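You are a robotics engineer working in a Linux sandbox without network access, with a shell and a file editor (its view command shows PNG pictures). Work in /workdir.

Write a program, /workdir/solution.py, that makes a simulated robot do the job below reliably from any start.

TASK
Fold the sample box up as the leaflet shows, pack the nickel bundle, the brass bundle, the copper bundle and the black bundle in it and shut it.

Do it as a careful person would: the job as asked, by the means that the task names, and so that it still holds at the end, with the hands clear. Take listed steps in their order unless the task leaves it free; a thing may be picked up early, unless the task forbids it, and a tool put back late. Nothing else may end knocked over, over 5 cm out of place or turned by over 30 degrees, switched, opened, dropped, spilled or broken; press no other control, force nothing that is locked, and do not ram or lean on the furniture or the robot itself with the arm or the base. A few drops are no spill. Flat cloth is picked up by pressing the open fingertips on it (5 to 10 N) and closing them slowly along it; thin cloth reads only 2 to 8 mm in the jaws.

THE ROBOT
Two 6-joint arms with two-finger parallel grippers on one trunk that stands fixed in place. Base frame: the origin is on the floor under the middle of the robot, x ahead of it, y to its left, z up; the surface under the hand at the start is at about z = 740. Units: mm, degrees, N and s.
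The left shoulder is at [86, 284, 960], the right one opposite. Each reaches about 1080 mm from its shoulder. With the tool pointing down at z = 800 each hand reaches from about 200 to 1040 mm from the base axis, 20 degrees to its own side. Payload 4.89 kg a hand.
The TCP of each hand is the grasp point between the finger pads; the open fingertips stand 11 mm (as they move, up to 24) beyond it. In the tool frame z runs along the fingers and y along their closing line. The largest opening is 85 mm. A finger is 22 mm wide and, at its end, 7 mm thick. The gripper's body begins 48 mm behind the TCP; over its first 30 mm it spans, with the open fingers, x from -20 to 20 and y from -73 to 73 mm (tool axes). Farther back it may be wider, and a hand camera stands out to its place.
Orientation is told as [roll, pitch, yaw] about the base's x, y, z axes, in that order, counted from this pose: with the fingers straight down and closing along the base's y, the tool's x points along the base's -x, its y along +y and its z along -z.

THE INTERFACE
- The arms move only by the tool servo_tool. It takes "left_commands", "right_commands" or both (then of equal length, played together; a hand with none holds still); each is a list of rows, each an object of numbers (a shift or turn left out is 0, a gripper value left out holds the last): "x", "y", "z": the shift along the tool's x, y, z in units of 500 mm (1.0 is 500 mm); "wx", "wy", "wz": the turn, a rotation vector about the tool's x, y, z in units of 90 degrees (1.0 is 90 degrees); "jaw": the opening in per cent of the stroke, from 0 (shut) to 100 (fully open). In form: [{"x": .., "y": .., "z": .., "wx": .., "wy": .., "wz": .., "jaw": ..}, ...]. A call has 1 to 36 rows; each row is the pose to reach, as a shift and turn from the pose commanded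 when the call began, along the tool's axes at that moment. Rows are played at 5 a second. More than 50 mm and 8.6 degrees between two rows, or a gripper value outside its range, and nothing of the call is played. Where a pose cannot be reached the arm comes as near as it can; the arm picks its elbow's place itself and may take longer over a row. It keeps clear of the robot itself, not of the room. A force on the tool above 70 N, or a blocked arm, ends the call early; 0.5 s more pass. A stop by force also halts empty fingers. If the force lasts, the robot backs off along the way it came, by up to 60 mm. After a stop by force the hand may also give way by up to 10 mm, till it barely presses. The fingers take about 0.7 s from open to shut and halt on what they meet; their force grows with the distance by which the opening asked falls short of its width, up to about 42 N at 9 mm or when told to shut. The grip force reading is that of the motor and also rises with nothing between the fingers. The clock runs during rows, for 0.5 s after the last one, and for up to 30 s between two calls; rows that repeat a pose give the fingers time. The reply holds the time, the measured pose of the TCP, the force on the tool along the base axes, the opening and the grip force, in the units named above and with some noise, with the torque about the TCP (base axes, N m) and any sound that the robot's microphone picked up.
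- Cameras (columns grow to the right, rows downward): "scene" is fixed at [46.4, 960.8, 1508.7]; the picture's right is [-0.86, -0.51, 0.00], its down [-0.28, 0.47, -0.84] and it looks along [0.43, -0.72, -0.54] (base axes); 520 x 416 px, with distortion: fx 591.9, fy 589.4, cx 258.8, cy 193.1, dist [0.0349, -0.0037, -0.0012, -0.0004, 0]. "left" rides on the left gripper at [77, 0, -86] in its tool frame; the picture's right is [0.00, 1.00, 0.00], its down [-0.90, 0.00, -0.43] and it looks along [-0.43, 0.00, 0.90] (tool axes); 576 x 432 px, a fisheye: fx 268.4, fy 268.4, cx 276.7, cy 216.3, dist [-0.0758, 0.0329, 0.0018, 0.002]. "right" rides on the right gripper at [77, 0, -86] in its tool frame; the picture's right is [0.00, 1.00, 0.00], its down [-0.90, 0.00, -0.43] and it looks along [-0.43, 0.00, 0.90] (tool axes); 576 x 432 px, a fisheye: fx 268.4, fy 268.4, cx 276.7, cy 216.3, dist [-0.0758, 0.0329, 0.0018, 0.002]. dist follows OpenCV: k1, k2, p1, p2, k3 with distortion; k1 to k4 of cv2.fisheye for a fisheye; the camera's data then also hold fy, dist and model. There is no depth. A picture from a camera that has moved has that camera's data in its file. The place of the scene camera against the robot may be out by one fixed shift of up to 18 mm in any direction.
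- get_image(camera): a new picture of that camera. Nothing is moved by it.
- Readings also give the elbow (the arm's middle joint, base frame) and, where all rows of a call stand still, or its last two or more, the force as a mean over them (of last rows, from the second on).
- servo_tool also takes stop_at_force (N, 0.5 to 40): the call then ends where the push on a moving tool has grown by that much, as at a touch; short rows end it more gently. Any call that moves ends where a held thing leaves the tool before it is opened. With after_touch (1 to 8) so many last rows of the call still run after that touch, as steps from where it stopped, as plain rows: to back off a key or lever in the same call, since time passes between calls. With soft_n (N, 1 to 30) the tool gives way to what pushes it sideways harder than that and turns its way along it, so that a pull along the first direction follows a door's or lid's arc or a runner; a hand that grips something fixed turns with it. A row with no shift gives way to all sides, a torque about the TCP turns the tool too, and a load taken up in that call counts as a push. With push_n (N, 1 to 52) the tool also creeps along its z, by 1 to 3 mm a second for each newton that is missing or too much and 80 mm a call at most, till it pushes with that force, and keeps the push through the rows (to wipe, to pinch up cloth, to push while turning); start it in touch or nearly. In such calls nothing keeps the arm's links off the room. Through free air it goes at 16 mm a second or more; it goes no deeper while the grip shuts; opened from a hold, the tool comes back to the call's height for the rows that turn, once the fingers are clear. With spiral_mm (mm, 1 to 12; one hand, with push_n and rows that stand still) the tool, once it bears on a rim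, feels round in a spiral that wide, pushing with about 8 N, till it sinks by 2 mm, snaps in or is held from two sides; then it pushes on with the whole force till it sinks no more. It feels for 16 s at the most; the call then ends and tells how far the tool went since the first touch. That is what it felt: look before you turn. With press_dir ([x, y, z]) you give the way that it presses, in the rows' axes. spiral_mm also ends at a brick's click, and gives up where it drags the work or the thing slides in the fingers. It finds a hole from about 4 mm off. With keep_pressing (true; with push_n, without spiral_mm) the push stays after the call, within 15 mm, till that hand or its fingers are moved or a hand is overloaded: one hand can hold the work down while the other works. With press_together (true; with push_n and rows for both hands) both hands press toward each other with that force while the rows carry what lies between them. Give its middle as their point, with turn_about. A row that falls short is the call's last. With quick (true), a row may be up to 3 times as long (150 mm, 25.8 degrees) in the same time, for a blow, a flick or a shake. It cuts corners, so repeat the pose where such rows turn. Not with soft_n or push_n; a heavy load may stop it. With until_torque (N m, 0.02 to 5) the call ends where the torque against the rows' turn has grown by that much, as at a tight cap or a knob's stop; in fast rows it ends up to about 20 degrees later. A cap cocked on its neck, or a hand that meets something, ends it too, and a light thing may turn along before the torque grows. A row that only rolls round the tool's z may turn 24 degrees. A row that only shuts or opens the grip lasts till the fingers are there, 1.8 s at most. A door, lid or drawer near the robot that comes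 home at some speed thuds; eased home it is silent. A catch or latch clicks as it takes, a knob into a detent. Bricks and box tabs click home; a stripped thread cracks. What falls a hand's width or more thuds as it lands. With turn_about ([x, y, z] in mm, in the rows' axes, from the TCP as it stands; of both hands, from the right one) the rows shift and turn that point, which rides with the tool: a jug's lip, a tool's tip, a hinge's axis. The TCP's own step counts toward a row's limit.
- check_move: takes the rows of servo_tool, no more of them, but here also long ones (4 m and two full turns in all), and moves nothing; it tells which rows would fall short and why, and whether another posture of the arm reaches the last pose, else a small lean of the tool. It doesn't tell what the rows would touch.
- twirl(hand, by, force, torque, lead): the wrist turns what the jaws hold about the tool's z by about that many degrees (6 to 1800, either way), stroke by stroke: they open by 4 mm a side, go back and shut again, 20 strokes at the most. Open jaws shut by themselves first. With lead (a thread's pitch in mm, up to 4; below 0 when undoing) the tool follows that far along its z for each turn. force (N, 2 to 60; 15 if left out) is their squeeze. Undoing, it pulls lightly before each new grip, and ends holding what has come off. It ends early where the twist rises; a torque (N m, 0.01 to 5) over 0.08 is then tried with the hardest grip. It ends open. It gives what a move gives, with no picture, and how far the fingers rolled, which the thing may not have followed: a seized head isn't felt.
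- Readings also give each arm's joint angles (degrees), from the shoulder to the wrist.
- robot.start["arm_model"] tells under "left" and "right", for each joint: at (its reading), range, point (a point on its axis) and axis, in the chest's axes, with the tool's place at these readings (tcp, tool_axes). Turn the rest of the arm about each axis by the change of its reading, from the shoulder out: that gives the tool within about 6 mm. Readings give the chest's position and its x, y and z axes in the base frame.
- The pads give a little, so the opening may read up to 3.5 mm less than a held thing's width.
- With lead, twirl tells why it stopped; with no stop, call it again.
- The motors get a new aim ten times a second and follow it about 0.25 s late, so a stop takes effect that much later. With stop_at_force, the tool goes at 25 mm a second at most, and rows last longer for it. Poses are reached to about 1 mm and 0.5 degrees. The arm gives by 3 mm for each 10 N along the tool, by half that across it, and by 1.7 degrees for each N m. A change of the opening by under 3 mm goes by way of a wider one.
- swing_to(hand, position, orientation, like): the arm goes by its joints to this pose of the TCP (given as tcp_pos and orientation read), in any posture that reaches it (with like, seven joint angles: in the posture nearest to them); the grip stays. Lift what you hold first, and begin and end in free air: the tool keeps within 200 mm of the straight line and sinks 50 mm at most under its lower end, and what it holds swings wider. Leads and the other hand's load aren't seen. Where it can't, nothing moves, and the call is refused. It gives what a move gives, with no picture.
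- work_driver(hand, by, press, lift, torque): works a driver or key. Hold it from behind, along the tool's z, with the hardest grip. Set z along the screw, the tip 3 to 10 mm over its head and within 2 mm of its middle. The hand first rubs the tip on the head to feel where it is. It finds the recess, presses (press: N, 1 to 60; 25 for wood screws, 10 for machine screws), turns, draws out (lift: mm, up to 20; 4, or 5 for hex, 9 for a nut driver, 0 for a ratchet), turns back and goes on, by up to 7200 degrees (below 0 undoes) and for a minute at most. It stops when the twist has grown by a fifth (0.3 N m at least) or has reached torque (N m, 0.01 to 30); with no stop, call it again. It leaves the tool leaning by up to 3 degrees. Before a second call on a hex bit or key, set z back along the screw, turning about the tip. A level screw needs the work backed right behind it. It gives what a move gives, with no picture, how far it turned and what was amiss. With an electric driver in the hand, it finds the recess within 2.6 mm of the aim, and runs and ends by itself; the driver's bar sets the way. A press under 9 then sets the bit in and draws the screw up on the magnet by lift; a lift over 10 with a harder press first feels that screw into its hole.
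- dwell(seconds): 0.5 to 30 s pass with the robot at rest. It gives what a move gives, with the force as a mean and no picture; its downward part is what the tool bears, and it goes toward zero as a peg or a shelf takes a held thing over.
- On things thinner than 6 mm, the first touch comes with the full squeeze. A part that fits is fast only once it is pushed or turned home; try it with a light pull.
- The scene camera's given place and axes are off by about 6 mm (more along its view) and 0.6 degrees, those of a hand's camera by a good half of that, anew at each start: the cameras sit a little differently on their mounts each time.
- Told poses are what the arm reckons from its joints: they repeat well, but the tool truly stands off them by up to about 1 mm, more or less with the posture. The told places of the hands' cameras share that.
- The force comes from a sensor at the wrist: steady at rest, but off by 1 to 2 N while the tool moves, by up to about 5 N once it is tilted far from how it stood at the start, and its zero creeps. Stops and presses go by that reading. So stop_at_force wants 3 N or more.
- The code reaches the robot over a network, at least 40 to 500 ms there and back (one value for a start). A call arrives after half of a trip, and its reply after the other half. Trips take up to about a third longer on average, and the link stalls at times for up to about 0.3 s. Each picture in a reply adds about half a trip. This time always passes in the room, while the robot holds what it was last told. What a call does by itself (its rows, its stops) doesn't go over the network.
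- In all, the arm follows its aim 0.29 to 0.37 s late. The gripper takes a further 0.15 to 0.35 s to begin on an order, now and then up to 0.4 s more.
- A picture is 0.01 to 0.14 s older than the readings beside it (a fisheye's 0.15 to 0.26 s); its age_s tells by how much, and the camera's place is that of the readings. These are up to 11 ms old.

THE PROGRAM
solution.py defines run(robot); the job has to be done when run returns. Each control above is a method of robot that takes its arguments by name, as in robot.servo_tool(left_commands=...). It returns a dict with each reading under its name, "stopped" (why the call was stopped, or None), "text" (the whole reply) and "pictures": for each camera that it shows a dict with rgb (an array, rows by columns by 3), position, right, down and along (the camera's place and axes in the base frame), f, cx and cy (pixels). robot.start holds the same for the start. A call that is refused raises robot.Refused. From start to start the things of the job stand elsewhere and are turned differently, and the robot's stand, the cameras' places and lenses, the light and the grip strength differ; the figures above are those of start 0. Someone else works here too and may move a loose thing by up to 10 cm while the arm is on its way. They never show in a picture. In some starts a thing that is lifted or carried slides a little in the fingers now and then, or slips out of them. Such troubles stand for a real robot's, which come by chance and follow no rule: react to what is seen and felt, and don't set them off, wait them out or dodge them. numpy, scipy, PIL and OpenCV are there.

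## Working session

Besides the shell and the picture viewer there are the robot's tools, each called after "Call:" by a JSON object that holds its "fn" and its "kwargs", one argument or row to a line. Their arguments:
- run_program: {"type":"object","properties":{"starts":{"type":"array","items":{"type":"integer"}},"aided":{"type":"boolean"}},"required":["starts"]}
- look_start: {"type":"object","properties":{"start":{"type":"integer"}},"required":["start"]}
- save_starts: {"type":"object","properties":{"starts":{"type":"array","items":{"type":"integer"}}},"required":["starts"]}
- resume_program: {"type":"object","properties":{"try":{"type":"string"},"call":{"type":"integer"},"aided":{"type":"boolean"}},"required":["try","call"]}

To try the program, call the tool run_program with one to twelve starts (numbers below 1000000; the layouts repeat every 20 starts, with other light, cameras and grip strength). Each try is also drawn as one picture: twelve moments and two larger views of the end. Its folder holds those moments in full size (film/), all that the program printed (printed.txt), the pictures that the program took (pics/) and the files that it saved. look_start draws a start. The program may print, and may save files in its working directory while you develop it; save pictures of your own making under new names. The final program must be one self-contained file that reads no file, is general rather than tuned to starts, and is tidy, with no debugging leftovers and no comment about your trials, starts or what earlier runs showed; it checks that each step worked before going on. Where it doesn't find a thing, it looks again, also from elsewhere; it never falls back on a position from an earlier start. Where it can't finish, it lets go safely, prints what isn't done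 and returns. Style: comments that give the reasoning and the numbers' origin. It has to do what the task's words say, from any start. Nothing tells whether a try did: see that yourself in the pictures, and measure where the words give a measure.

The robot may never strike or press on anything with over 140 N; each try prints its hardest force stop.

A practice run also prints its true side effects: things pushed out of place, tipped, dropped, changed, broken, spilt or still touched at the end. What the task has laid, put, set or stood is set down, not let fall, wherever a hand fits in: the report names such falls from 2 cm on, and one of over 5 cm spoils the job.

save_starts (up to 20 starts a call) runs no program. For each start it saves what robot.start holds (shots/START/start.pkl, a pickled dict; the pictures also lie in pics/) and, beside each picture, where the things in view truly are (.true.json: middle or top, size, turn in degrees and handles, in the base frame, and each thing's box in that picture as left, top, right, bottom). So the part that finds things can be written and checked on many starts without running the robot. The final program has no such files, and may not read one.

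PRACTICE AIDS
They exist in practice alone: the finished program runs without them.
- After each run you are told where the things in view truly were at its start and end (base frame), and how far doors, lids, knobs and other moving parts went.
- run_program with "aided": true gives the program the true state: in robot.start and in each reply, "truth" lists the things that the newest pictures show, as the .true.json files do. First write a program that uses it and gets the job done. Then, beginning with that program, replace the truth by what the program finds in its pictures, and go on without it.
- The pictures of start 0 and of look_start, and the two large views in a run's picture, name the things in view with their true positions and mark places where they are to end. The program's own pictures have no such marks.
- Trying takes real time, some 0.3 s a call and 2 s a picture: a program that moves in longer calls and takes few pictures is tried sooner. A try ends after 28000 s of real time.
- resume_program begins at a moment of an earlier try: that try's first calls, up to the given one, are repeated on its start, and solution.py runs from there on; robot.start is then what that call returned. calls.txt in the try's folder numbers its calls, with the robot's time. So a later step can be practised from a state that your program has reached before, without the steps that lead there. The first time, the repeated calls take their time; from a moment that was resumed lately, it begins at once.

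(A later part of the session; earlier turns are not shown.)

```bash
cd /workdir && cat src/z_dev.py src/x_reach.py mk; cat M L; cat vt.py
```

```text
# ======================= dev overlay =======================
import pickle, time, traceback, sys
np.set_printoptions(precision=1,suppress=True,linewidth=200)
_LOG=open("log.txt","w"); _T0=time.time()
def log(*a): _LOG.write(" ".join(map(str,a))+"\n"); _LOG.flush()
class Spy:
    def __init__(s,robot): s.r=robot; s.start=robot.start; s.Refused=robot.Refused; s.n=0; s.T={}; s.last={}; s.job=None; s.new={}; s.take(robot.start); s.t=0; s.meta={}
    def take(s,r):
        s.new={t['name']:t for t in r.get('truth',[]) or []}; s.T.update(s.new)
    def bends(s,T=None):
        o={}; T=s.T if T is None else T
        if not s.job or not s.job.box: return o
        for n in PANELS:
            k=n.replace('wing','lid wing').replace('flap','lid flap').replace('near','right' if s.job.box.handed>0 else 'left').replace('far','left' if s.job.box.handed>0 else 'right')
            if 'sample box '+k in T: o[n]=T['sample box '+k]['now']
        return o
    def place(s):
        b=s.T.get('sample box')
        if b is None: return None
        return np.array([*b['centre'][:2],b['yaw']+90.])
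    def err(s):
        p=s.place(); b=s.job.box
        if p is None or b is None: return ''
        d=b.vector(np.eye(3))@np.r_[b.place[:2]-p[:2],0]; return 'err(%.1f,%.1f,%.1f)'%(d[0],d[1],wrap(b.place[2]-p[2]))
    def state(s):
        cur={''.join(w[0] for w in k.split()).upper() if ' ' in k else k:round(v) for k,v in s.bends(s.new).items()}
        if 'FW' in cur and 0: pass
        cur={}
        for k,v in s.bends(s.new).items(): cur[SH[k]]=round(v)
        b=s.new.get('sample box')
        if b: cur['box']='%d,%d,y%.0f'%(*b['centre'][:2],b['yaw'])+(',t%.0f'%b['tilt'] if b['tilt']>1 else '')
        for n in BUNDLES:
            t=s.new.get(n+' bundle')
            if t and (n not in s.last or np.linalg.norm(np.subtract(t['centre'],s.last[n+'_']))>2):
                cur[n]='%d,%d,%d'%tuple(t['centre']); s.last[n+'_']=t['centre']
        o=' '.join('%s=%s'%(k,v) for k,v in cur.items() if s.last.get(k,0)!=v); s.last.update(cur); return o
    def __getattr__(s,name):
        def f(**k):
            s.n+=1
            r=getattr(s.r,name)(**k); s.take(r)
            fr=[x for x in traceback.extract_stack()[:-1] if x.name not in('call','play','move','travel','grip','wait','look','<listcomp>','<dictcomp>')][-1]
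            s.t=r.get('time_s',s.t); o='#%d %.0fs %s:%d %s'%(s.n,s.t,fr.name,fr.lineno,{'servo_tool':'','get_image':'LOOK'}.get(name,name))
            b=s.job.box
            for h in SIDE:
                if h+'_commands' in k and name=='servo_tool' and b is not None:
                    s.job.rig.reading=r; F=np.array(r[h+'_contact_force'])@b.axes().T
                    o+=' %s(%.1f,%.1f,%.1f) F(%.0f,%.0f,%.0f)'%('F' if h==s.job.front else 'R',*b.local(s.job.rig.tip(h)),*F)+(' j%.1f'%r[h+'_opening'] if r[h+'_opening']>.5 else '')
            if name=='get_image':
                s.meta[s.n]=dict(hand=k['camera'],box=b and (b.place.copy(),b.handed,dict(b.bend)),marks=set(s.job.landmarks),corr=copy.deepcopy(s.job.rig.corrections),place=s.place(),bend=s.bends(),opening=s.job.rig.opening(k['camera']),where=[x.name for x in traceback.extract_stack()[-5:-2]],T={n:s.T.get(n+' bundle') for n in BUNDLES})
                pickle.dump(s.meta,open('meta.pkl','wb'))
            extra=[l for l in r.get('text','').split('\n') if l.startswith('heard') or 'short' in l]
            log(o,'|',s.state(),('STOP '+str(r['stopped'])[:110]) if r.get('stopped') else '',*extra)
            return r
        return f
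SH={'near side':'NS','far side':'FS','near front ear':'NFE','far front ear':'FFE','near back ear':'NBE','far back ear':'FBE','front wall':'FRW','wall top':'WT','inner wall':'IW','back wall':'BW','lid':'LID','near wing':'NW','far wing':'FW','flap':'FLAP'}
_fit,_mb,_fb,_cp=fit_box,measure_bend,find_bundles,choose_place
def fit_box(*a,**k):
    b,q=_fit(*a,**k); old=SPY.job.box; SPY.job.box=b; log('  fit %.2f'%q,b.place,SPY.err()); SPY.job.box=old; return b,q
def measure_bend(v,b,n,an):
    r=_mb(v,b,n,an); log('  bend',n,r,'true',SPY.bends().get(n)); return r
def find_bundles(*a,**k):
    r=_fb(*a,**k); o=''
    for n,p in r.items():
        t=SPY.T.get(n+' bundle'); o+=' %s %s'%(n,p if not t else 'err'+str(np.r_[p[:2]-t['centre'][:2],wrap(2*(p[2]-t['yaw']-90))/2]))
    log('  bundles',o); return r
def choose_place(b,*a):
    r=_cp(b,*a); log('  move',r-b.place); return r
_att=Job.attempt
def _attempt(self,step,*a):
    def f(*a):
        try: return step(*a)
        except Hitch as e: log('!! HITCH',e); raise
    return _att(self,f,*a)
Job.attempt=_attempt
_run=run
def run(robot):
    global SPY
    SPY=Spy(robot); job=SPY.job=Job(SPY); steps=job.steps(); first=0; hist={}
    if RESUME:
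        hist=pickle.load(open(RESUME[0],'rb')); first=RESUME[1]; SPY.n,d,rd,bx=hist[first]
        job.__dict__.update(d); job.rig.__dict__.update(rd)
        if bx: job.box=Box(bx[0]); job.box.handed=bx[1]; job.box.bend=bx[2]
        hist={k:v for k,v in hist.items() if k<=first}
    for i,(what,*step) in enumerate(steps):
        if i<first: continue
        b=job.box
        hist[i]=copy.deepcopy((SPY.n,{k:v for k,v in job.__dict__.items() if k not in('rig','box')},{k:v for k,v in job.rig.__dict__.items() if k not in('robot','reading')},b and (b.place,b.handed,b.bend))); pickle.dump(hist,open('state.pkl','wb'))
        log('== step %d call %d %s  [%.0fs/%.0f]'%(i,SPY.n,what,SPY.t,time.time()-_T0))
        if i>=UNTIL: break
        try: job.attempt(*step)
        except Exception as e:
            log('!! FAILED',what,repr(e),traceback.format_exc()[-600:] if not isinstance(e,Unfinished) else ''); break
    else:
        job.park(*SIDE); log('== DONE [%.0fs/%.0f]'%(SPY.t,time.time()-_T0))
    log('== end',{SH[k]:round(v) for k,v in SPY.bends().items()},[(n[:2],job.box.local(SPY.T[n+' bundle']['centre'])) for n in BUNDLES if n+' bundle' in SPY.T and job.box])
    if 'extra' in globals(): extra(job)
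def extra(job):
    rig=job.rig
    if abs(job.box.place[0]-410)>40 or job.rear!='right': return
    h='right'; rig.travel({h:tip_pose((450,-200,950),LEVEL)},200)
    for name,ax,z in(('vert',LEVEL,745),('lean40',tool((0,.84,-1),(-1,0,0)),760),('lean55',tool((0,1.43,-1),(-1,0,0)),800),('lean35c',tool((0,.7,-1),(0,-1,0)),800)):
        for y in(-50,-120,-190,-260,-330):
            xs=list(range(400,179,-20))
            rig.call('check_move',right_commands=[rig.row(h,tip_pose((x,y,z),ax)) for x in xs]); t=rig.reading['text']
            m=re.search(r'row (\d+): ([^;]*)',t); log('reach',name,y,(xs[int(m.group(1))-1],m.group(2)) if m else 'ok')
#!/bin/bash
# mk [final] | mk [-r RUN/START STEP] [-u UNTIL] [extra.py]
cd /workdir/src; R=None; U=99
if [ "$1" = final ]; then cat [a-e]_*.py > ../solution.py; exit; fi
if [ "$1" = -r ]; then d=/workdir/runs/${2%/*}_start${2#*/}; R="('$d/state.pkl',$3)"; echo $d; python -c "import pickle;print('call',pickle.load(open('$d/state.pkl','rb'))[$3][0])"; shift 3; fi
if [ "$1" = -u ]; then U=$2; shift 2; fi
(cat [a-e]_*.py; echo "RESUME=$R; UNTIL=$U"; cat z_dev.py "$@") > ../solution.py; python -m pyflakes ../solution.py 2>/dev/null; python -m py_compile ../solution.py
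#!/usr/bin/env python3
import sys,glob,os
from PIL import Image
d=sorted(glob.glob('/workdir/runs/*/'))[-1]
a=sys.argv[1:]
if a and a[0].startswith('@'):
    k=a[0][1:].split('/'); d=glob.glob('/workdir/runs/%s_start%s/'%(k[0],k[1] if len(k)>1 else '*'))[0]; a=a[1:]
fs=[f for f in sorted(glob.glob(d+'pics/*.png')) if not os.path.basename(f).startswith('000')]
if a: fs=[fs[int(i)] for i in a]
n=min(3,len(fs)); W=Image.new('RGB',(576*n,432*((len(fs)+n-1)//n)))
for i,p in enumerate(fs): W.paste(Image.open(p),((i%n)*576,(i//n)*432)); print(os.path.basename(p),end=' ')
W.save('/workdir/pics/t.png')
#!/bin/bash
d=$(ls -d /workdir/runs/*/ | sort | tail -1); echo $d; cat $d/log.txt $d/printed.txt
import sys,glob,json,os,time
exec(''.join(open('/workdir/src/'+f).read() for f in('a_model.py','b_vision.py')))
from PIL import Image
np.set_printoptions(precision=2,suppress=True,linewidth=180)
NOM=np.array([[0,1,0],[-.9026,0,-.4306],[-.4306,0,.9026]])
def loadview(p,opening=0,corr=np.zeros(6)):
    c=json.load(open(p[:-4]+'.json')); c['rgb']=np.array(Image.open(p).convert('RGB'))
    A=np.array([c['right'],c['down'],c['along']]); v=View(c,p.split('_')[-1][:-4],A.T@NOM,opening,corr); v.name=os.path.basename(p); return v
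def overlay(view,box,half=260,cell=0.8,mid=(0,55,0),height=0):
    g=Grid(box.point(mid),half,cell); rgb,seen=view.flatten(g,height); im=(rgb*(0.4+0.6*seen[...,None])).astype(np.uint8).copy()
    for c,n in box.panels().values():
        cv2.polylines(im,[np.round((view.cast(box.point(c+n*1.5),height)-g.corner)/cell*8).astype(np.int32)],True,(0,0,255),1,cv2.LINE_AA,3)
    return im
def montage(ims,n=3,f='/workdir/pics/t.png'):
    h,w=ims[0].shape[:2]; W=Image.new('RGB',(w*n,h*((len(ims)+n-1)//n)))
    for i,m in enumerate(ims): W.paste(Image.fromarray(m),(i%n*w,i//n*h))
    W.save(f)
```

```bash
cd /workdir && ./mk x_reach.py
```

```text
(no output)
```

Call:
{"fn": "run_program", "kwargs": {
  "starts": [14,0,17],
  "aided": true
}}

```text
start 14: the program ran to its end; ended at 335 s after 159 calls; force stops 0; side effects: none; picture: runs/031_start14/film.png
truly, at the start (base frame, mm): sample box middle [409.0, 65.0, 741.0], turned -180.0 degrees; nickel bundle middle [597.0, 134.0, 749.0], turned 169.0 degrees; sample box inside top [409.0, 64.0, 743.0], turned -180.0 degrees; brass bundle middle [594.0, -41.0, 749.0], turned 129.0 degrees; copper bundle middle [669.0, -220.0, 749.0], turned 159.0 degrees; black bundle middle [597.0, -122.0, 749.0], turned 66.0 degrees; sample box left front ear middle [507.0, 158.0, 741.0], turned to -0.0 degrees (shut 90.0, open 0.0); box leaflet middle [825.0, -53.0, 873.0], turned -85.0 degrees; green tray middle [710.0, -510.0, 755.0], turned -90.0 degrees; sample box inner wall middle [409.0, 205.0, 741.0], turned to 0.0 degrees (shut 90.0, open 0.0); sample box left lid wing middle [497.0, -114.0, 741.0], turned to 0.0 degrees (shut 90.0, open 0.0); sample box left side middle [507.0, 65.0, 741.0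], turned to 0.0 degrees (shut 90.0, open 0.0); sample box wall top middle [409.0, 181.0, 741.0], turned to -0.0 degrees (shut 90.0, open 0.0); sample box front wall middle [409.0, 156.0, 741.0], turned to -0.0 degrees (shut 90.0, open 0.0); sample box lid flap middle [409.0, -192.0, 741.0], turned to 0.0 degrees (shut 90.0, open 0.0); sample box left back ear middle [507.0, -25.0, 741.0], turned to 0.0 degrees (shut 90.0, open 0.0)
truly, at the end (base frame, mm): sample box middle [411.0, 66.0, 742.0], turned 176.0 degrees; nickel bundle middle [597.0, 134.0, 749.0], turned 169.0 degrees; sample box inside top [411.0, 64.0, 743.0], turned 176.0 degrees; brass bundle middle [594.0, -41.0, 749.0], turned 129.0 degrees; copper bundle middle [669.0, -220.0, 749.0], turned 159.0 degrees; black bundle middle [597.0, -122.0, 749.0], turned 66.0 degrees; sample box left front ear middle [475.0, 129.0, 771.0], turned to 87.1 degrees (shut 90.0, open 0.0); sample box wall top middle [419.0, 181.0, 742.0], turned to -0.0 degrees (shut 90.0, open 0.0); sample box inner wall middle [421.0, 206.0, 742.0], turned to -0.0 degrees (shut 90.0, open 0.0); sample box front wall middle [417.0, 156.0, 742.0], turned to 0.3 degrees (shut 90.0, open 0.0); sample box lid flap middle [394.0, -191.0, 741.0], turned to -0.0 degrees (shut 90.0, open 0.0); sample box right front ear middle [333.0, 164.0, 761.0], turned to -0.4 degrees (shut 90.0, open 0.0); sample box left side middle [496.0, 60.0, 762.0], turned to 68.2 degrees (shut 90.0, open 0.0); sample box left lid wing middle [487.0, -119.0, 742.0], turned to 0.0 degrees (shut 90.0, open 0.0); sample box lid middle [400.0, -110.0, 742.0], turned to 0.0 degrees (shut 90.0, open 0.0); sample box right side middle [327.0, 72.0, 761.0], turned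 to 67.3 degrees (shut 90.0, open 0.0)
truly, parts that move: sample box left front ear turns from 90 (shut) to 0 (open) degrees: -0 at the start, -1.7 to 152 on the way, 87.1 at the end; sample box inner wall turns from 90 (shut) to 0 (open) degrees: 0 at the start, 0 to 0 on the way, -0 at the end; sample box left lid wing turns from 90 (shut) to 0 (open) degrees: 0 at the start, 0 to 0 on the way, 0 at the end; sample box left side turns from 90 (shut) to 0 (open) degrees: 0 at the start, 0 to 135.1 on the way, 68.2 at the end; sample box wall top turns from 90 (shut) to 0 (open) degrees: -0 at the start, -0 to -0 on the way, -0 at the end; sample box front wall turns from 90 (shut) to 0 (open) degrees: -0 at the start, -0 to 0.4 on the way, 0.3 at the end; sample box lid flap turns from 90 (shut) to 0 (open) degrees: 0 at the start, 0 to 0 on the way, -0 at the end; sample box left back ear turns from 90 (shut) to 0 (open) degrees: 0 at the start, -1.7 to 155.7 on the way, 88.8 at the end

start 0: the program ran to its end; ended at 421 s after 185 calls; force stops 1, the hardest at 79 N; side effects: none; picture: runs/031_start0/film.png
truly, at the start (base frame, mm): sample box middle [458.0, -19.0, 741.0], turned -35.0 degrees; nickel bundle middle [695.0, 134.0, 749.0], turned 13.0 degrees; sample box inside top [459.0, -18.0, 743.0], turned -35.0 degrees; brass bundle middle [644.0, 275.0, 749.0], turned -3.0 degrees; copper bundle middle [718.0, -100.0, 749.0], turned 3.0 degrees; black bundle middle [636.0, -118.0, 749.0], turned -45.0 degrees; sample box right front ear middle [484.0, -151.0, 741.0], turned to -0.0 degrees (shut 90.0, open 0.0); sample box lid flap middle [607.0, 191.0, 741.0], turned to 0.0 degrees (shut 90.0, open 0.0); sample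 box right side middle [538.0, -76.0, 741.0], turned to 0.0 degrees (shut 90.0, open 0.0); sample box inner wall middle [377.0, -133.0, 741.0], turned to 0.0 degrees (shut 90.0, open 0.0); sample box wall top middle [391.0, -113.0, 741.0], turned to -0.0 degrees (shut 90.0, open 0.0); sample box front wall middle [406.0, -93.0, 741.0], turned to -0.0 degrees (shut 90.0, open 0.0); sample box left lid wing middle [490.0, 178.0, 741.0], turned to 0.0 degrees (shut 90.0, open 0.0); sample box lid middle [560.0, 125.0, 741.0], turned to 0.0 degrees (shut 90.0, open 0.0); sample box right back ear middle [590.0, -2.0, 741.0], turned to 0.0 degrees (shut 90.0, open 0.0); sample box right lid wing middle [633.0, 76.0, 741.0], turned to 0.0 degrees (shut 90.0, open 0.0)
truly, at the end (base frame, mm): sample box middle [427.0, -162.0, 742.0], turned 6.0 degrees; nickel bundle middle [695.0, 134.0, 749.0], turned 13.0 degrees; sample box inside top [427.0, -161.0, 743.0], turned 6.0 degrees; brass bundle middle [644.0, 275.0, 749.0], turned -3.0 degrees; copper bundle middle [718.0, -100.0, 749.0], turned 3.0 degrees; black bundle middle [636.0, -118.0, 749.0], turned -45.0 degrees; sample box right side middle [507.0, -155.0, 763.0], turned to 78.4 degrees (shut 90.0, open 0.0); sample box right lid wing middle [497.0, 22.0, 759.0], turned to 16.6 degrees (shut 90.0, open 0.0); sample box right back ear middle [486.0, -70.0, 766.0], turned to 31.8 degrees (shut 90.0, open 0.0); sample box lid middle [410.0, 12.0, 754.0], turned to 12.4 degrees (shut 90.0, open 0.0); sample box right front ear middle [487.0, -223.0, 768.0], turned to 88.2 degrees (shut 90.0, open 0.0); sample box lid flap middle [402.0, 91.0, 771.0], turned to 1.2 degrees (shut 90.0, open 0.0); sample box inner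 wall middle [435.0, -249.0, 795.0], turned to 87.0 degrees (shut 90.0, open 0.0); sample box wall top middle [436.0, -261.0, 777.0], turned to -2.7 degrees (shut 90.0, open 0.0); sample box back wall middle [418.0, -72.0, 742.0], turned to -1.4 degrees (shut 90.0, open 0.0); sample box left back ear middle [364.0, -102.0, 768.0], turned to 87.5 degrees (shut 90.0, open 0.0)
truly, parts that move: sample box right front ear turns from 90 (shut) to 0 (open) degrees: -0 at the start, -1.8 to 156 on the way, 88.2 at the end; sample box lid flap turns from 90 (shut) to 0 (open) degrees: 0 at the start, 0 to 1.2 on the way, 1.2 at the end; sample box right side turns from 90 (shut) to 0 (open) degrees: 0 at the start, 0 to 135.2 on the way, 78.4 at the end; sample box inner wall turns from 90 (shut) to 0 (open) degrees: 0 at the start, 0 to 150.3 on the way, 87 at the end; sample box wall top turns from 90 (shut) to 0 (open) degrees: -0 at the start, -22.3 to 58.5 on the way, -2.7 at the end; sample box front wall turns from 90 (shut) to 0 (open) degrees: -0 at the start, -0.2 to 90.7 on the way, 49.9 at the end; sample box left lid wing turns from 90 (shut) to 0 (open) degrees: 0 at the start, 0 to 0 on the way, 0 at the end; sample box lid turns from 90 (shut) to 0 (open) degrees: 0 at the start, -2.5 to 42.9 on the way, 12.4 at the end

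start 17: the program ran to its end; ended at 249 s after 137 calls; force stops 0; side effects: none; picture: runs/031_start17/film.png
truly, at the start (base frame, mm): sample box middle [323.0, -87.0, 741.0], turned -174.0 degrees; nickel bundle middle [605.0, -73.0, 749.0], turned 166.0 degrees; sample box inside top [324.0, -89.0, 743.0], turned -174.0 degrees; brass bundle middle [496.0, 109.0, 749.0], turned 78.0 degrees; copper bundle middle [621.0, 100.0, 749.0], turned -34.0 degrees; black bundle middle [580.0, -174.0, 749.0], turned 116.0 degrees; green tray middle [660.0, -510.0, 755.0], turned -90.0 degrees; box leaflet middle [778.0, -93.0, 873.0], turned -90.0 degrees; sample box left lid wing middle [430.0, -256.0, 741.0], turned to 0.0 degrees (shut 90.0, open 0.0); sample box left front ear middle [411.0, 15.0, 741.0], turned to -0.0 degrees (shut 90.0, open 0.0); sample box lid flap middle [351.0, -343.0, 741.0], turned to 0.0 degrees (shut 90.0, open 0.0); sample box left back ear middle [430.0, -167.0, 741.0], turned to 0.0 degrees (shut 90.0, open 0.0); sample box lid middle [342.0, -263.0, 741.0], turned to 0.0 degrees (shut 90.0, open 0.0); yellow cloth middle [382.0, -592.0, 756.0], its own corners [[398.0, -432.0, 741.0], [376.0, -516.0, 741.0], [285.0, -706.0, 741.0], [460.0, -598.0, 741.0]], 36% lying open
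truly, at the end (base frame, mm): sample box middle [379.0, -58.0, 741.0], turned -174.0 degrees; nickel bundle middle [605.0, -73.0, 749.0], turned 166.0 degrees; sample box inside top [379.0, -60.0, 743.0], turned -174.0 degrees; brass bundle middle [496.0, 109.0, 749.0], turned 78.0 degrees; copper bundle middle [621.0, 100.0, 749.0], turned -34.0 degrees; black bundle middle [580.0, -174.0, 749.0], turned 116.0 degrees; sample box right side middle [298.0, -66.0, 763.0], turned to 78.0 degrees (shut 90.0, open 0.0); sample box left back ear middle [448.0, -118.0, 771.0], turned to 87.2 degrees (shut 90.0, open 0.0); sample box left side middle [463.0, -50.0, 761.0], turned to 66.9 degrees (shut 90.0, open 0.0); sample box right front ear middle [289.0, 26.0, 762.0], turned to -0.5 degrees (shut 90.0, open 0.0); sample box left front ear middle [454.0, 43.0, 761.0], turned to -1.1 degrees (shut 90.0, open 0.0); sample box front wall middle [370.0, 32.0, 742.0], turned to 0.1 degrees (shut 90.0, open 0.0); sample box wall top middle [367.0, 57.0, 742.0], turned to -0.0 degrees (shut 90.0, open 0.0); sample box left lid wing middle [484.0, -227.0, 742.0], turned to -0.0 degrees (shut 90.0, open 0.0); sample box lid middle [397.0, -233.0, 742.0], turned to -0.0 degrees (shut 90.0, open 0.0); sample box inner wall middle [365.0, 81.0, 742.0], turned to -0.0 degrees (shut 90.0, open 0.0)
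truly, parts that move: sample box left lid wing turns from 90 (shut) to 0 (open) degrees: 0 at the start, 0 to 0 on the way, -0 at the end; sample box left front ear turns from 90 (shut) to 0 (open) degrees: -0 at the start, -1.2 to -0 on the way, -1.1 at the end; sample box lid flap turns from 90 (shut) to 0 (open) degrees: 0 at the start, 0 to 0 on the way, -0 at the end; sample box left back ear turns from 90 (shut) to 0 (open) degrees: 0 at the start, -1.2 to 152.5 on the way, 87.2 at the end; sample box lid turns from 90 (shut) to 0 (open) degrees: 0 at the start, 0 to 0 on the way, -0 at the end; sample box left side turns from 90 (shut) to 0 (open) degrees: 0 at the start, 0 to 134.8 on the way, 66.9 at the end; sample box back wall turns from 90 (shut) to 0 (open) degrees: 0 at the start, 0 to 0.1 on the way, 0 at the end; sample box right lid wing turns from 90 (shut) to 0 (open) degrees: 0 at the start, 0 to 0 on the way, -0 at the end
```

```bash
cd /workdir; for s in 14 0 17; do echo "--- $s"; grep '^==\|^!!\|bend\|fit\|move\|bundles' runs/031_start$s/log.txt | cut -c1-170; done
```

```text
--- 14
== step 0 call 0 find the blank and the bundles  [0s/0]
  fit 0.97 [406.2  69.5 270. ] err(2.8,-4.5,-0.0)
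  fit 0.96 [406.2  69.7 270. ] err(2.8,-4.7,-0.0)
  fit 0.97 [409.1  66.8 269.9] err(-0.1,-1.8,-0.1)
  bundles  nickel err[ 3.2 -0.5  0.2] black err[1.6 0.4 4.6] brass err[ 0.5 -1.2  0.3] copper err[-4.5  0.5  0.8]
== step 1 call 17 fold the near side up  [33s/51]
  fit 0.83 [408.8  66.7 269.9] err(0.2,-1.7,-0.1)
  fit 0.79 [412.2  66.8 270.4] err(-0.2,-1.8,-0.6)
  bend near side 80.0 true 78.2
== step 2 call 36 slide the blank to where there is room  [85s/145]
  move [ 0.  0. -4.]
  fit 0.98 [409.6  66.7 266.1] err(-0.4,-1.8,0.1)
== step 3 call 48 fold the far side up  [110s/189]
  fit 0.78 [410.4  67.  265.9] err(-1.2,-2.1,-0.1)
  fit 0.78 [410.1  66.5 265.7] err(0.1,-1.5,-0.3)
  bend far side 80.0 true 78.7
== step 4 call 68 turn the back ears in  [157s/286]
  fit 0.76 [410.6  67.1 265.6] err(-0.6,-1.1,-0.4)
  bend near side 70.0 true 67.2
  bend far side 68.0 true 68.1
  bend near back ear 88.0 true 88.9
  bend far back ear 88.0 true 88.9
== step 5 call 78 turn the front ears in  [193s/342]
  fit 0.59 [409.7  67.1 265.6] err(0.4,-1.1,-0.4)
  fit 0.64 [411.2  67.  265.8] err(-0.0,-2.0,-0.2)
  bend near side 68.0 true 67.3
  bend far side 68.0 true 68.2
  bend near front ear 10.0 true -0.5
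  bend far front ear 88.0 true 87.1
!! HITCH a front ear still sticks out
  fit 0.67 [410.9  67.4 265.9] err(0.2,-1.4,-0.1)
  fit 0.52 [411.   67.2 266.1] err(0.0,-1.2,0.1)
  bend near side 68.0 true 67.3
  bend far side 68.0 true 68.2
  bend near front ear 10.0 true -0.4
  bend far front ear 88.0 true 87.1
!! HITCH a front ear still sticks out
  fit 0.66 [411.4  67.4 266. ] err(-0.3,-1.4,-0.0)
  fit 0.50 [411.3  67.4 266. ] err(0.8,-1.4,0.0)
  bend near side 68.0 true 67.3
  bend far side 68.0 true 68.2
  bend near front ear 10.0 true -0.4
  bend far front ear 88.0 true 87.1
!! HITCH a front ear still sticks out
!! FAILED turn the front ears in Unfinished('a front ear still sticks out') 
== end {'FRW': 0, 'WT': 0, 'IW': 0, 'BW': 0, 'LID': 0, 'FLAP': 0, 'NS': 67, 'NFE': 0, 'NBE': 89, 'NW': 0, 'FS': 68, 'FFE': 87, 'FBE': 89, 'FW': 0} [('ni', array([-180.7, 
#140 330s extra:1300 check_move |  
#141 330s extra:1300 check_move |  
#142 330s extra:1300 check_move |   right hand would fall short: row 11, 12 (row 11: the arm would meet the robot's body; short by 9.0 mm and 0.0 degrees; no clear postur
#143 330s extra:1300 check_move |   right hand would fall short: row 7, 8, 9, 10, 11, 12 (row 7: the arm would meet the robot's body; short by 4.0 mm and 0.0 degrees; ano
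#144 330s extra:1300 check_move |   right hand would fall short: row 6, 7, 8, 9, 10, 11, 12 (row 6: the arm would meet the robot's body; short by 20.0 mm and 0.0 degrees;
#145 330s extra:1300 check_move |   right hand would fall short: row 9, 10, 11, 12 (row 9: the arm would meet the robot's body; short by 19.0 mm and 0.0 degrees; no clear
#146 330s extra:1300 check_move |   right hand would fall short: row 6, 7, 8, 9, 10, 11, 12 (row 6: the arm would meet the robot's body; short by 14.0 mm and 0.0 degrees;
#147 330s extra:1300 check_move |   right hand would fall short: row 5, 6, 7, 8, 9, 10, 11, 12 (row 5: the arm would meet the robot's body; short by 12.0 mm and 0.0 degre
#148 330s extra:1300 check_move |   right hand would fall short: row 5, 6, 7, 8, 9, 10, 11, 12 (row 5: the arm would meet the robot's body; short by 15.0 mm and 0.0 degre
#149 330s extra:1300 check_move |   right hand would fall short: row 6, 7, 8, 9, 10, 11, 12 (row 6: the arm would meet the robot's body; short by 13.0 mm and 0.0 degrees;
#150 330s extra:1300 check_move |   right hand would fall short: row 7, 8, 9, 10, 11, 12 (row 7: the arm would meet the robot's body; short by 21.0 mm and 0.0 degrees; an
#151 330s extra:1300 check_move |   right hand would fall short: row 5, 6, 7, 8, 9, 10, 11, 12 (row 5: the arm would meet the robot's body; short by 6.0 mm and 0.0 degree
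#152 330s extra:1300 check_move |   right hand would fall short: row 5, 6, 7, 8, 9, 10, 11, 12 (row 5: the arm would meet the robot's body; short by 6.0 mm and 0.0 degree
#153 330s extra:1300 check_move |   right hand would fall short: row 7, 8, 9, 10, 11, 12 (row 7: the arm would meet the robot's body; short by 16.0 mm and 0.0 degrees; no
#154 330s extra:1300 check_move |   right hand would fall short: row 8, 9, 10, 11, 12 (row 8: the arm would meet the robot's body; short by 4.0 mm and 0.0 degrees; no cle
#155 330s extra:1300 check_move |   right hand would fall short: row 10, 11, 12 (row 10: the arm would meet the robot's body; short by 16.0 mm and 0.0 degrees; no clear p
#156 330s extra:1300 check_move |   right hand would fall short: row 7, 8, 9, 10, 11, 12 (row 7: the arm would meet the robot's body; short by 10.0 mm and 0.0 degrees; an
#157 330s extra:1300 check_move |   right hand would fall short: row 6, 7, 8, 9, 10, 11, 12 (row 6: the arm would meet the robot's body; short by 19.0 mm and 0.0 degrees;
#158 330s extra:1300 check_move |   right hand would fall short: row 6, 7, 8, 9, 10, 11, 12 (row 6: the arm would meet the robot's body; short by 18.0 mm and 0.0 degrees;
#159 330s extra:1300 check_move |   right hand would fall short: row 7, 8, 9, 10, 11, 12 (row 7: the arm would meet the robot's body; short by 14.0 mm and 0.0 degrees; no
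--- 0
== step 0 call 0 find the blank and the bundles  [0s/0]
  fit 0.95 [458.5 -20.5  54.7] err(-1.3,-1.0,-0.3)
  fit 0.94 [458.9 -20.5  54.7] err(-1.6,-0.8,-0.3)
  fit 0.96 [458.5 -18.8  54.6] err(-0.3,0.5,-0.4)
  bundles  black err[4.3 1.8 0.1] nickel err[ 6.1  5.3 -0. ] copper err[ 2.7 -2.1  6.7] brass err[ 4.4  7.2 -1.2]
== step 1 call 17 fold the near side up  [31s/49]
  fit 0.80 [459.9 -17.5  54.7] err(-0.7,2.4,-0.3)
  fit 0.79 [460.6 -19.3  54.3] err(-0.1,0.9,0.3)
  bend near side 79.0 true 78.1
== step 2 call 35 slide the blank to where there is room  [80s/141]
  move [0. 0. 8.]
  fit 0.98 [457.5 -17.9  62.1] err(-0.8,1.7,0.1)
== step 3 call 47 fold the far side up  [104s/186]
  fit 0.76 [457.5 -17.6  62.2] err(-0.7,1.9,0.2)
  fit 0.75 [456.7 -16.4  62.6] err(0.1,1.7,-0.4)
  bend far side 78.0 true 78.6
== step 4 call 66 turn the back ears in  [150s/281]
  fit 0.74 [457.7 -17.6  62.8] err(-1.3,1.1,-0.2)
  bend near side 68.0 true 66.9
  bend far side 66.0 true 66.9
  bend near back ear 88.0 true 88.6
  bend far back ear 88.0 true 86.9
== step 5 call 76 turn the front ears in  [187s/350]
  fit 0.64 [457.7 -17.9  62.4] err(-0.6,0.4,-0.6)
  fit 0.70 [458.6 -18.5  62.3] err(-0.8,-0.2,0.3)
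  bend near side 68.0 true 67.2
  bend far side 68.0 true 67.9
  bend near front ear 88.0 true 87.9
  bend far front ear 88.0 true 89.3
== step 6 call 96 stand the sides upright  [242s/477]
  fit 0.70 [459.4 -19.4  62.6] err(-0.5,-0.2,-0.4)
  bend near side 80.0 true 78.4
  bend far side 79.0 true 79.0
== step 7 call 108 crease the inner wall  [265s/517]
  fit 0.56 [460.8 -17.   62.3] err(-0.2,1.3,-0.7)
  bend inner wall 80.0 true 86.9
== step 8 call 120 raise the front wall  [296s/592]
  fit 0.55 [460.6 -16.8  62.2] err(0.0,1.3,0.2)
  bend front wall 48.0 true 49.9
== step 9 call 131 roll the front wall over and latch it  [325s/668]
  fit 0.00 [460.6 -16.8  62.2] err(54.5,186.3,-25.8)
  fit 0.34 [376.   -6.1 122.5] err(-69.2,194.2,34.5)
  fit 0.00 [460.6 -16.8  62.2] err(52.5,176.0,-27.8)
  fit 0.07 [ 345.  -141.2   67.9] err(95.2,21.6,-22.1)
!! HITCH the box is not to be seen
!! HITCH stopped in row 6 (right hand): the force on the tool passed its limit at 79 N (the readings are from after the stop); the commanded pose is now the measured one
  fit 0.06 [393.8 -13.6  42.2] err(130.9,75.1,-52.8)
  fit 0.59 [ 429.7 -160.5   96. ] err(-3.8,0.1,1.0)
!! HITCH the box was moved before it was held
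!! FAILED roll the front wall over and latch it Unfinished('the box was moved before it was held') 
== end {'FRW': 50, 'WT': -3, 'IW': 87, 'BW': -1, 'LID': 12, 'FLAP': 1, 'NS': 78, 'NFE': 88, 'NBE': 88, 'NW': 0, 'FS': 78, 'FFE': 88, 'FBE': 32, 'FW': 17} [('ni', array([-
--- 17
== step 0 call 0 find the blank and the bundles  [0s/0]
  fit 0.83 [320.3 -91.6 276. ] err(3.1,4.3,-0.0)
  fit 0.83 [320.1 -90.5 276. ] err(3.2,3.2,-0.0)
  fit 0.92 [324.1 -86.5 276. ] err(-1.2,-0.4,-0.0)
  bundles  black err[ 1.7 -0.2  0.3] brass err[ 3.2 -1.5  0.4] nickel err[ 3.8  1.5 -1. ] copper err[ 3.6 -2.2 -0.3]
== step 1 call 17 fold the near side up  [30s/48]
  fit 0.83 [324.  -86.6 275.9] err(-0.1,-0.4,-0.1)
  fit 0.78 [326.6 -86.3 276.3] err(-1.7,-1.5,0.3)
  bend near side 78.0 true 78.1
== step 2 call 35 slide the blank to where there is room  [76s/130]
  move [55. 30.  0.]
  fit 0.99 [378.3 -56.8 276. ] err(-1.5,-1.0,0.0)
== step 3 call 47 fold the far side up  [102s/181]
  fit 0.78 [377.9 -57.3 276. ] err(-1.0,-0.6,-0.0)
  fit 0.71 [377.5 -59.  275.6] err(0.6,0.9,-0.4)
  bend far side 80.0 true 78.3
== step 4 call 66 turn the back ears in  [146s/278]
  fit 0.71 [379.1 -58.  275.7] err(-1.1,0.1,-0.3)
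  bend near side 80.0 true 78.0
  bend far side 68.0 true 66.9
  bend near back ear 10.0 true -0.5
  bend far back ear 88.0 true 87.2
!! HITCH a back ear still sticks out
  fit 0.76 [378.6 -56.9 275.6] err(-0.7,-1.0,-0.4)
  fit 0.64 [378.5 -57.8 275.7] err(-0.5,-0.2,-0.3)
  bend near side 78.0 true 78.0
  bend far side 67.0 true 66.9
  bend near back ear 10.0 true -0.5
  bend far back ear 88.0 true 87.2
!! HITCH a back ear still sticks out
  fit 0.77 [379.4 -56.4 275.6] err(-1.5,-1.5,-0.4)
  fit 0.66 [378.6 -57.5 275.7] err(0.4,-0.6,-0.3)
  bend near side 80.0 true 78.0
  bend far side 68.0 true 66.9
  bend near back ear 10.0 true -0.5
  bend far back ear 88.0 true 87.2
!! HITCH a back ear still sticks out
!! FAILED turn the back ears in Unfinished('a back ear still sticks out') 
== end {'FRW': 0, 'WT': 0, 'IW': 0, 'BW': 0, 'LID': 0, 'FLAP': 0, 'NS': 78, 'NFE': 0, 'NBE': 0, 'NW': 0, 'FS': 67, 'FFE': -1, 'FBE': 87, 'FW': 0} [('ni', array([-223.8,  
#118 248s extra:1300 check_move |   right hand would fall short: row 1, 2, 3, 4, 5, 6, 7, 8, 9, 10, 11, 12 (row 1: the arm would meet the other arm; short by 19.0 mm and 
#119 248s extra:1300 check_move |  
#120 248s extra:1300 check_move |   right hand would fall short: row 11, 12 (row 11: the arm would meet the robot's body; short by 5.0 mm and 0.0 degrees; no clear postur
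#121 248s extra:1300 check_move |   right hand would fall short: row 8, 9, 10, 11, 12 (row 8: the arm would meet the robot's body; short by 21.0 mm and 0.0 degrees; anoth
#122 248s extra:1300 check_move |   right hand would fall short: row 6, 7, 8, 9, 10, 11, 12 (row 6: the arm would meet the robot's body; short by 19.0 mm and 0.0 degrees;
#123 248s extra:1300 check_move |   right hand would fall short: row 9, 10, 11, 12 (row 9: the arm would meet the robot's body; short by 18.0 mm and 0.0 degrees; another 
#124 248s extra:1300 check_move |   right hand would fall short: row 6, 7, 8, 9, 10, 11, 12 (row 6: the arm would meet the robot's body; short by 13.0 mm and 0.0 degrees;
#125 248s extra:1300 check_move |   right hand would fall short: row 5, 6, 7, 8, 9, 10, 11, 12 (row 5: the arm would meet the robot's body; short by 11.0 mm and 0.0 degre
#126 248s extra:1300 check_move |   right hand would fall short: row 5, 6, 7, 8, 9, 10, 11, 12 (row 5: the arm would meet the robot's body; short by 14.0 mm and 0.0 degre
#127 248s extra:1300 check_move |   right hand would fall short: row 6, 7, 8, 9, 10, 11, 12 (row 6: the arm would meet the robot's body; short by 13.0 mm and 0.0 degrees;
#128 248s extra:1300 check_move |   right hand would fall short: row 7, 8, 9, 10, 11, 12 (row 7: the arm would meet the robot's body; short by 20.0 mm and 0.0 degrees; an
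#129 248s extra:1300 check_move |   right hand would fall short: row 5, 6, 7, 8, 9, 10, 11, 12 (row 5: the arm would meet the robot's body; short by 5.0 mm and 0.0 degree
#130 248s extra:1300 check_move |   right hand would fall short: row 5, 6, 7, 8, 9, 10, 11, 12 (row 5: the arm would meet the robot's body; short by 6.0 mm and 0.0 degree
#131 248s extra:1300 check_move |   right hand would fall short: row 7, 8, 9, 10, 11, 12 (row 7: the arm would meet the robot's body; short by 18.0 mm and 0.0 degrees; no
#132 248s extra:1300 check_move |   right hand would fall short: row 8, 9, 10, 11, 12 (row 8: the arm would meet the robot's body; short by 5.0 mm and 0.0 degrees; no cle
#133 248s extra:1300 check_move |   right hand would fall short: row 10, 11, 12 (row 10: the arm would meet the robot's body; short by 13.0 mm and 0.0 degrees; no clear p
#134 248s extra:1300 check_move |   right hand would fall short: row 7, 8, 9, 10, 11, 12 (row 7: the arm would meet the robot's body; short by 8.0 mm and 0.0 degrees; ano
#135 248s extra:1300 check_move |   right hand would fall short: row 6, 7, 8, 9, 10, 11, 12 (row 6: the arm would meet the robot's body; short by 18.0 mm and 0.0 degrees;
#136 248s extra:1300 check_move |   right hand would fall short: row 6, 7, 8, 9, 10, 11, 12 (row 6: the arm would meet the robot's body; short by 16.0 mm and 0.0 degrees;
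#137 248s extra:1300 check_move |   right hand would fall short: row 7, 8, 9, 10, 11, 12 (row 7: the arm would meet the robot's body; short by 13.0 mm and 0.0 degrees; no
```

```bash
cd /workdir && grep '^reach' runs/031_start14/log.txt | cut -c1-60; sed -n '/== step 5/,/HITCH/p' runs/031_start14/log.txt | cut -c1-260; echo; sed -n '/== step 4/,/HITCH/p' runs/031_start17/log.txt | cut -c1-260; echo;  sed -n '/== step 9/,$p' runs/031_start0/log.txt | cut -c1-220 | head -40
```

```text
reach vert -50 ok
reach vert -120 ok
reach vert -190 (200, "the arm would meet the robot's body")
reach vert -260 (280, "the arm would meet the robot's body")
reach vert -330 (300, "the arm would meet the robot's body")
reach lean40 -50 (240, "the arm would meet the robot's body"
reach lean40 -120 (300, "the arm would meet the robot's body
reach lean40 -190 (320, "the arm would meet the robot's body
reach lean40 -260 (320, "the arm would meet the robot's body
reach lean40 -330 (300, "the arm would meet the robot's body
reach lean55 -50 (280, "the arm would meet the robot's body"
reach lean55 -120 (320, "the arm would meet the robot's body
reach lean55 -190 (320, "the arm would meet the robot's body
reach lean55 -260 (280, "the arm would meet the robot's body
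reach lean55 -330 (260, "the arm would meet the robot's body
reach lean35c -50 (220, "the arm would meet the robot's body
reach lean35c -120 (280, "the arm would meet the robot's bod
reach lean35c -190 (300, "the arm would meet the robot's bod
reach lean35c -260 (300, "the arm would meet the robot's bod
reach lean35c -330 (280, "the arm would meet the robot's bod
== step 5 call 78 turn the front ears in  [193s/342]
#79 196s unpin:772  F(1.0,-24.7,17.2) F(-0,-1,1) | box=410,65,y176 
#80 197s unpin:774  F(1.2,-25.0,117.4) F(-1,-1,0) |  
#81 201s stand_back:782  F(0.3,-280.2,219.9) F(0,1,0) |  
#82 204s pin:752  R(-0.1,25.2,109.6) F(-1,2,0) |  
#83 206s pin:753  R(-0.8,24.3,60.0) F(-1,2,1) |  
#84 209s pin:754  R(-0.2,24.5,10.3) F(-1,1,0) |  
#85 210s pin:760  R(-0.4,24.5,8.5) F(-0,2,6) | box=410,66,y176 
#86 212s pin:761  R(-0.4,24.5,8.1) F(5,4,36) |  
#87 214s inspect:725  F(-85.5,-79.2,144.5) F(0,-1,0) |  
#88 214s inspect:726 LOOK |  
  fit 0.59 [409.7  67.1 265.6] err(0.4,-1.1,-0.4)
#89 218s fold_ears:931  F(106.1,-115.6,109.7) F(1,1,-0) |  
#90 220s fold_ears:932  F(106.3,-115.4,42.0) F(-1,1,-0) |   left hand out of reach, approached as far as the arm can: row 4 (row 4: the arm would meet the robot's body; short by 13.0 mm and 0.0 degrees)
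#91 224s fold_ears:933 dwell | box=411,66,y176 
#92 226s fold_ears:934  F(86.5,-137.0,49.5) F(0,1,-0) |   left hand out of reach, approached as far as the arm can: row 5 (row 5: the arm would meet the robot's body; short by 11.0 mm and 0.0 degrees)
#93 228s fold_ears:931  F(-66.2,-157.3,94.3) F(0,1,-0) |  
#94 234s fold_ears:932  F(-58.1,-42.4,20.6) F(1,-0,0) | FFE=152 box=411,65,y176 
#95 238s fold_ears:933 dwell |  
#96 242s fold_ears:934  F(-53.2,-94.8,99.6) F(1,-0,0) | FFE=87 
#97 245s inspect:725  F(-86.6,-80.4,143.6) F(0,-1,0) |  
#98 245s inspect:726 LOOK |  
  fit 0.64 [411.2  67.  265.8] err(-0.0,-2.0,-0.2)
  bend near side 68.0 true 67.3
  bend far side 68.0 true 68.2
  bend near front ear 10.0 true -0.5
  bend far front ear 88.0 true 87.1
!! HITCH a front ear still sticks out

== step 4 call 66 turn the back ears in  [146s/278]
#67 150s fold_ears:931  R(105.7,115.5,109.5) F(0,-1,0) |  
#68 151s fold_ears:932  R(105.2,115.1,68.5) F(0,-1,1) |   right hand out of reach, approached as far as the arm can: row 3 (row 3: the arm would meet the robot's body; short by 19.0 mm and 0.0 degrees)
#69 154s fold_ears:933 dwell |  
#70 156s fold_ears:934  R(86.3,135.8,75.3) F(-0,-1,0) |   right hand out of reach, approached as far as the arm can: row 5 (row 5: the arm would meet the robot's body; short by 12.0 mm and 0.0 degrees)
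#71 158s fold_ears:931  R(-65.7,156.2,120.2) F(0,0,0) |  
#72 165s fold_ears:932  R(-58.9,42.2,20.9) F(1,1,0) | FS=67 FBE=152 
#73 168s fold_ears:933 dwell |  
#74 171s fold_ears:934  R(-53.0,94.9,100.0) F(-0,0,1) | NFE=0 FBE=87 
#75 175s inspect:725  R(-86.2,80.5,144.6) F(-0,0,0) |  
#76 175s inspect:726 LOOK |  
  fit 0.71 [379.1 -58.  275.7] err(-1.1,0.1,-0.3)
  bend near side 80.0 true 78.0
  bend far side 68.0 true 66.9
  bend near back ear 10.0 true -0.5
  bend far back ear 88.0 true 87.2
!! HITCH a back ear still sticks out

== step 9 call 131 roll the front wall over and latch it  [325s/668]
#132 328s latch_front_wall:996  F(38.4,-126.0,105.9) F(0,1,0) j65.7 |  
#133 330s latch_front_wall:997  F(37.8,-69.3,38.6) F(0,-0,1) j65.7 |  
#134 332s latch_front_wall:998  F(37.7,-46.2,43.0) F(-0,-4,0) j66.0 | FRW=88 NFE=89 
#135 333s latch_front_wall:1004  F(38.3,-54.6,36.5) F(0,-1,2) j43.2 | FRW=90 IW=91 NFE=90 FS=78 FFE=90 box=460,-17,y-28 
#136 335s latch_front_wall:1004  F(37.7,-54.6,33.4) F(1,-2,7) j39.9 | WT=1 IW=102 NS=79 FS=79 FFE=89 
#137 336s latch_front_wall:1004  F(37.7,-55.3,30.1) F(2,0,8) j34.8 | WT=6 IW=110 NS=81 FS=80 FFE=90 
#138 338s latch_front_wall:1004  F(37.8,-56.5,29.6) F(0,-2,1) j31.2 | WT=9 IW=112 FS=81 STOP stopped in row 1 (right hand): the held thing left the tool; the commanded pose is now the measured one
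#139 338s latch_front_wall:1004  F(37.7,-57.3,28.8) F(3,-1,15) j29.7 | WT=11 IW=115 NS=82 FS=82 
#140 340s latch_front_wall:1004  F(37.7,-58.8,26.9) F(1,2,14) j25.5 | WT=18 IW=118 NS=84 FS=84 
#141 342s latch_front_wall:1004  F(37.7,-61.6,24.6) F(-2,2,13) j20.7 | WT=29 IW=120 NS=85 FS=85 
#142 344s latch_front_wall:1004  F(37.7,-64.3,21.5) F(1,1,9) j14.4 | WT=41 IW=124 NS=87 FS=87 box=460,-18,y-28 
#143 346s latch_front_wall:1005  F(37.6,-66.9,19.9) F(1,-5,6) j9.3 | FRW=91 WT=56 IW=122 
#144 347s unpin:772  R(3.0,23.0,14.4) F(0,0,-0) | WT=58 box=461,-16,y-28 
#145 348s unpin:774  R(3.2,22.9,115.0) F(0,0,0) | IW=121 
#146 352s latch_front_wall:1014  R(-42.9,-63.6,110.4) F(1,1,0) | NS=88 FS=88  left hand out of reach, approached as far as the arm can: row 14 (row 14: joint 6 at its end (1 is at the shoulder); short by 3.0 mm and 5.0 d
#147 353s latch_front_wall:1015  R(-43.8,-66.5,93.7) F(0,1,0) |   left hand out of reach, approached as far as the arm can: row 2 (row 2: joint 6 at its end (1 is at the shoulder); short by 17.0 mm and 3.0 degrees)
#148 355s latch_front_wall:1016  R(-43.8,-66.4,77.9) F(0,0,1) |  
#149 357s latch_front_wall:1018  R(-43.5,-65.6,65.3) F(1,1,0) |  
#150 360s latch_front_wall:1019  F(37.6,-65.8,19.6) F(-0,-0,0) j9.9 | WT=56 NS=87 box=460,-17,y-28 
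#151 362s latch_front_wall:1020  R(-43.8,-65.7,61.5) F(-0,1,0) | WT=57 NS=88 
#152 363s latch_front_wall:1021  F(37.7,-65.6,20.4) F(-0,0,1) j25.2 | FRW=88 WT=41 IW=110 NS=87 NFE=89 FS=87 FFE=89 box=458,-21,y-27 
#153 365s latch_front_wall:1022  R(-42.9,-56.3,112.8) F(-0,0,0) | WT=40 IW=109 box=457,-22,y-27  left hand out of reach, approached as far as the arm can: row 6 (row 6: joint 6 at its end (1 is at the shoulder); short by
#154 367s latch_front_wall:1023  F(38.3,-66.0,108.4) F(0,-0,-1) j25.5 | FRW=87 WT=37 IW=102 BW=1 NS=86 FS=86 box=448,-27,y-29,t16 
#155 370s stand_back:782  F(-61.5,-247.1,220.1) F(-1,-2,-2) j11.7 | FRW=90 WT=47 IW=123 BW=-11 LID=-2 NS=87 NFE=90 FFE=90 FBE=7 box=422,-207,y-2,t25 
#156 371s inspect:725  R(-43.3,-56.3,113.6) F(1,3,1) | BW=-12  left hand out of reach, approached as far as the arm can: row 2 (row 2: joint 6 at its end (1 is at the shoulder); short by 2.0 mm and 8.0 degrees)
#157 371s inspect:726 LOOK |  
  fit 0.00 [460.6 -16.8  62.2] err(54.5,186.3,-25.8)
  fit 0.34 [376.   -6.1 122.5] err(-69.2,194.2,34.5)
#158 377s inspect:725  R(-36.4,69.3,203.7) F(0,-0,0) | FRW=91 WT=58 IW=121 NS=88 box=425,-198,y0,t23 
#159 377s inspect:726 LOOK | box=425,-197,y0,t23 
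  fit 0.00 [460.6 -16.8  62.2] err(52.5,176.0,-27.8)
  fit 0.07 [ 345.  -141.2   67.9] err(95.2,21.6,-22.1)
!! HITCH the box is not to be seen
#160 379s withdraw:792  R(-36.4,69.2,203.8) F(-0,0,0) |  
#161 380s withdraw:791  F(-61.8,-246.2,220.4) F(-0,1,-1) j15.9 | FRW=88 WT=37 IW=112 BW=2 NS=87 NFE=89 FS=87 FFE=89 FBE=31 box=411,-228,y-5,t40 
#162 381s withdraw:792  F(-61.8,-246.2,220.4) F(-0,0,-0) j15.9 |  
#163 385s pin:752  R(-0.2,25.0,109.6) F(0,-0,0) | LID=2 
#164 386s pin:753  R(0.4,24.5,60.1) F(-0,0,-0) |  
#165 389s pin:754  R(0.5,24.9,11.1) F(0,0,0) |  
```

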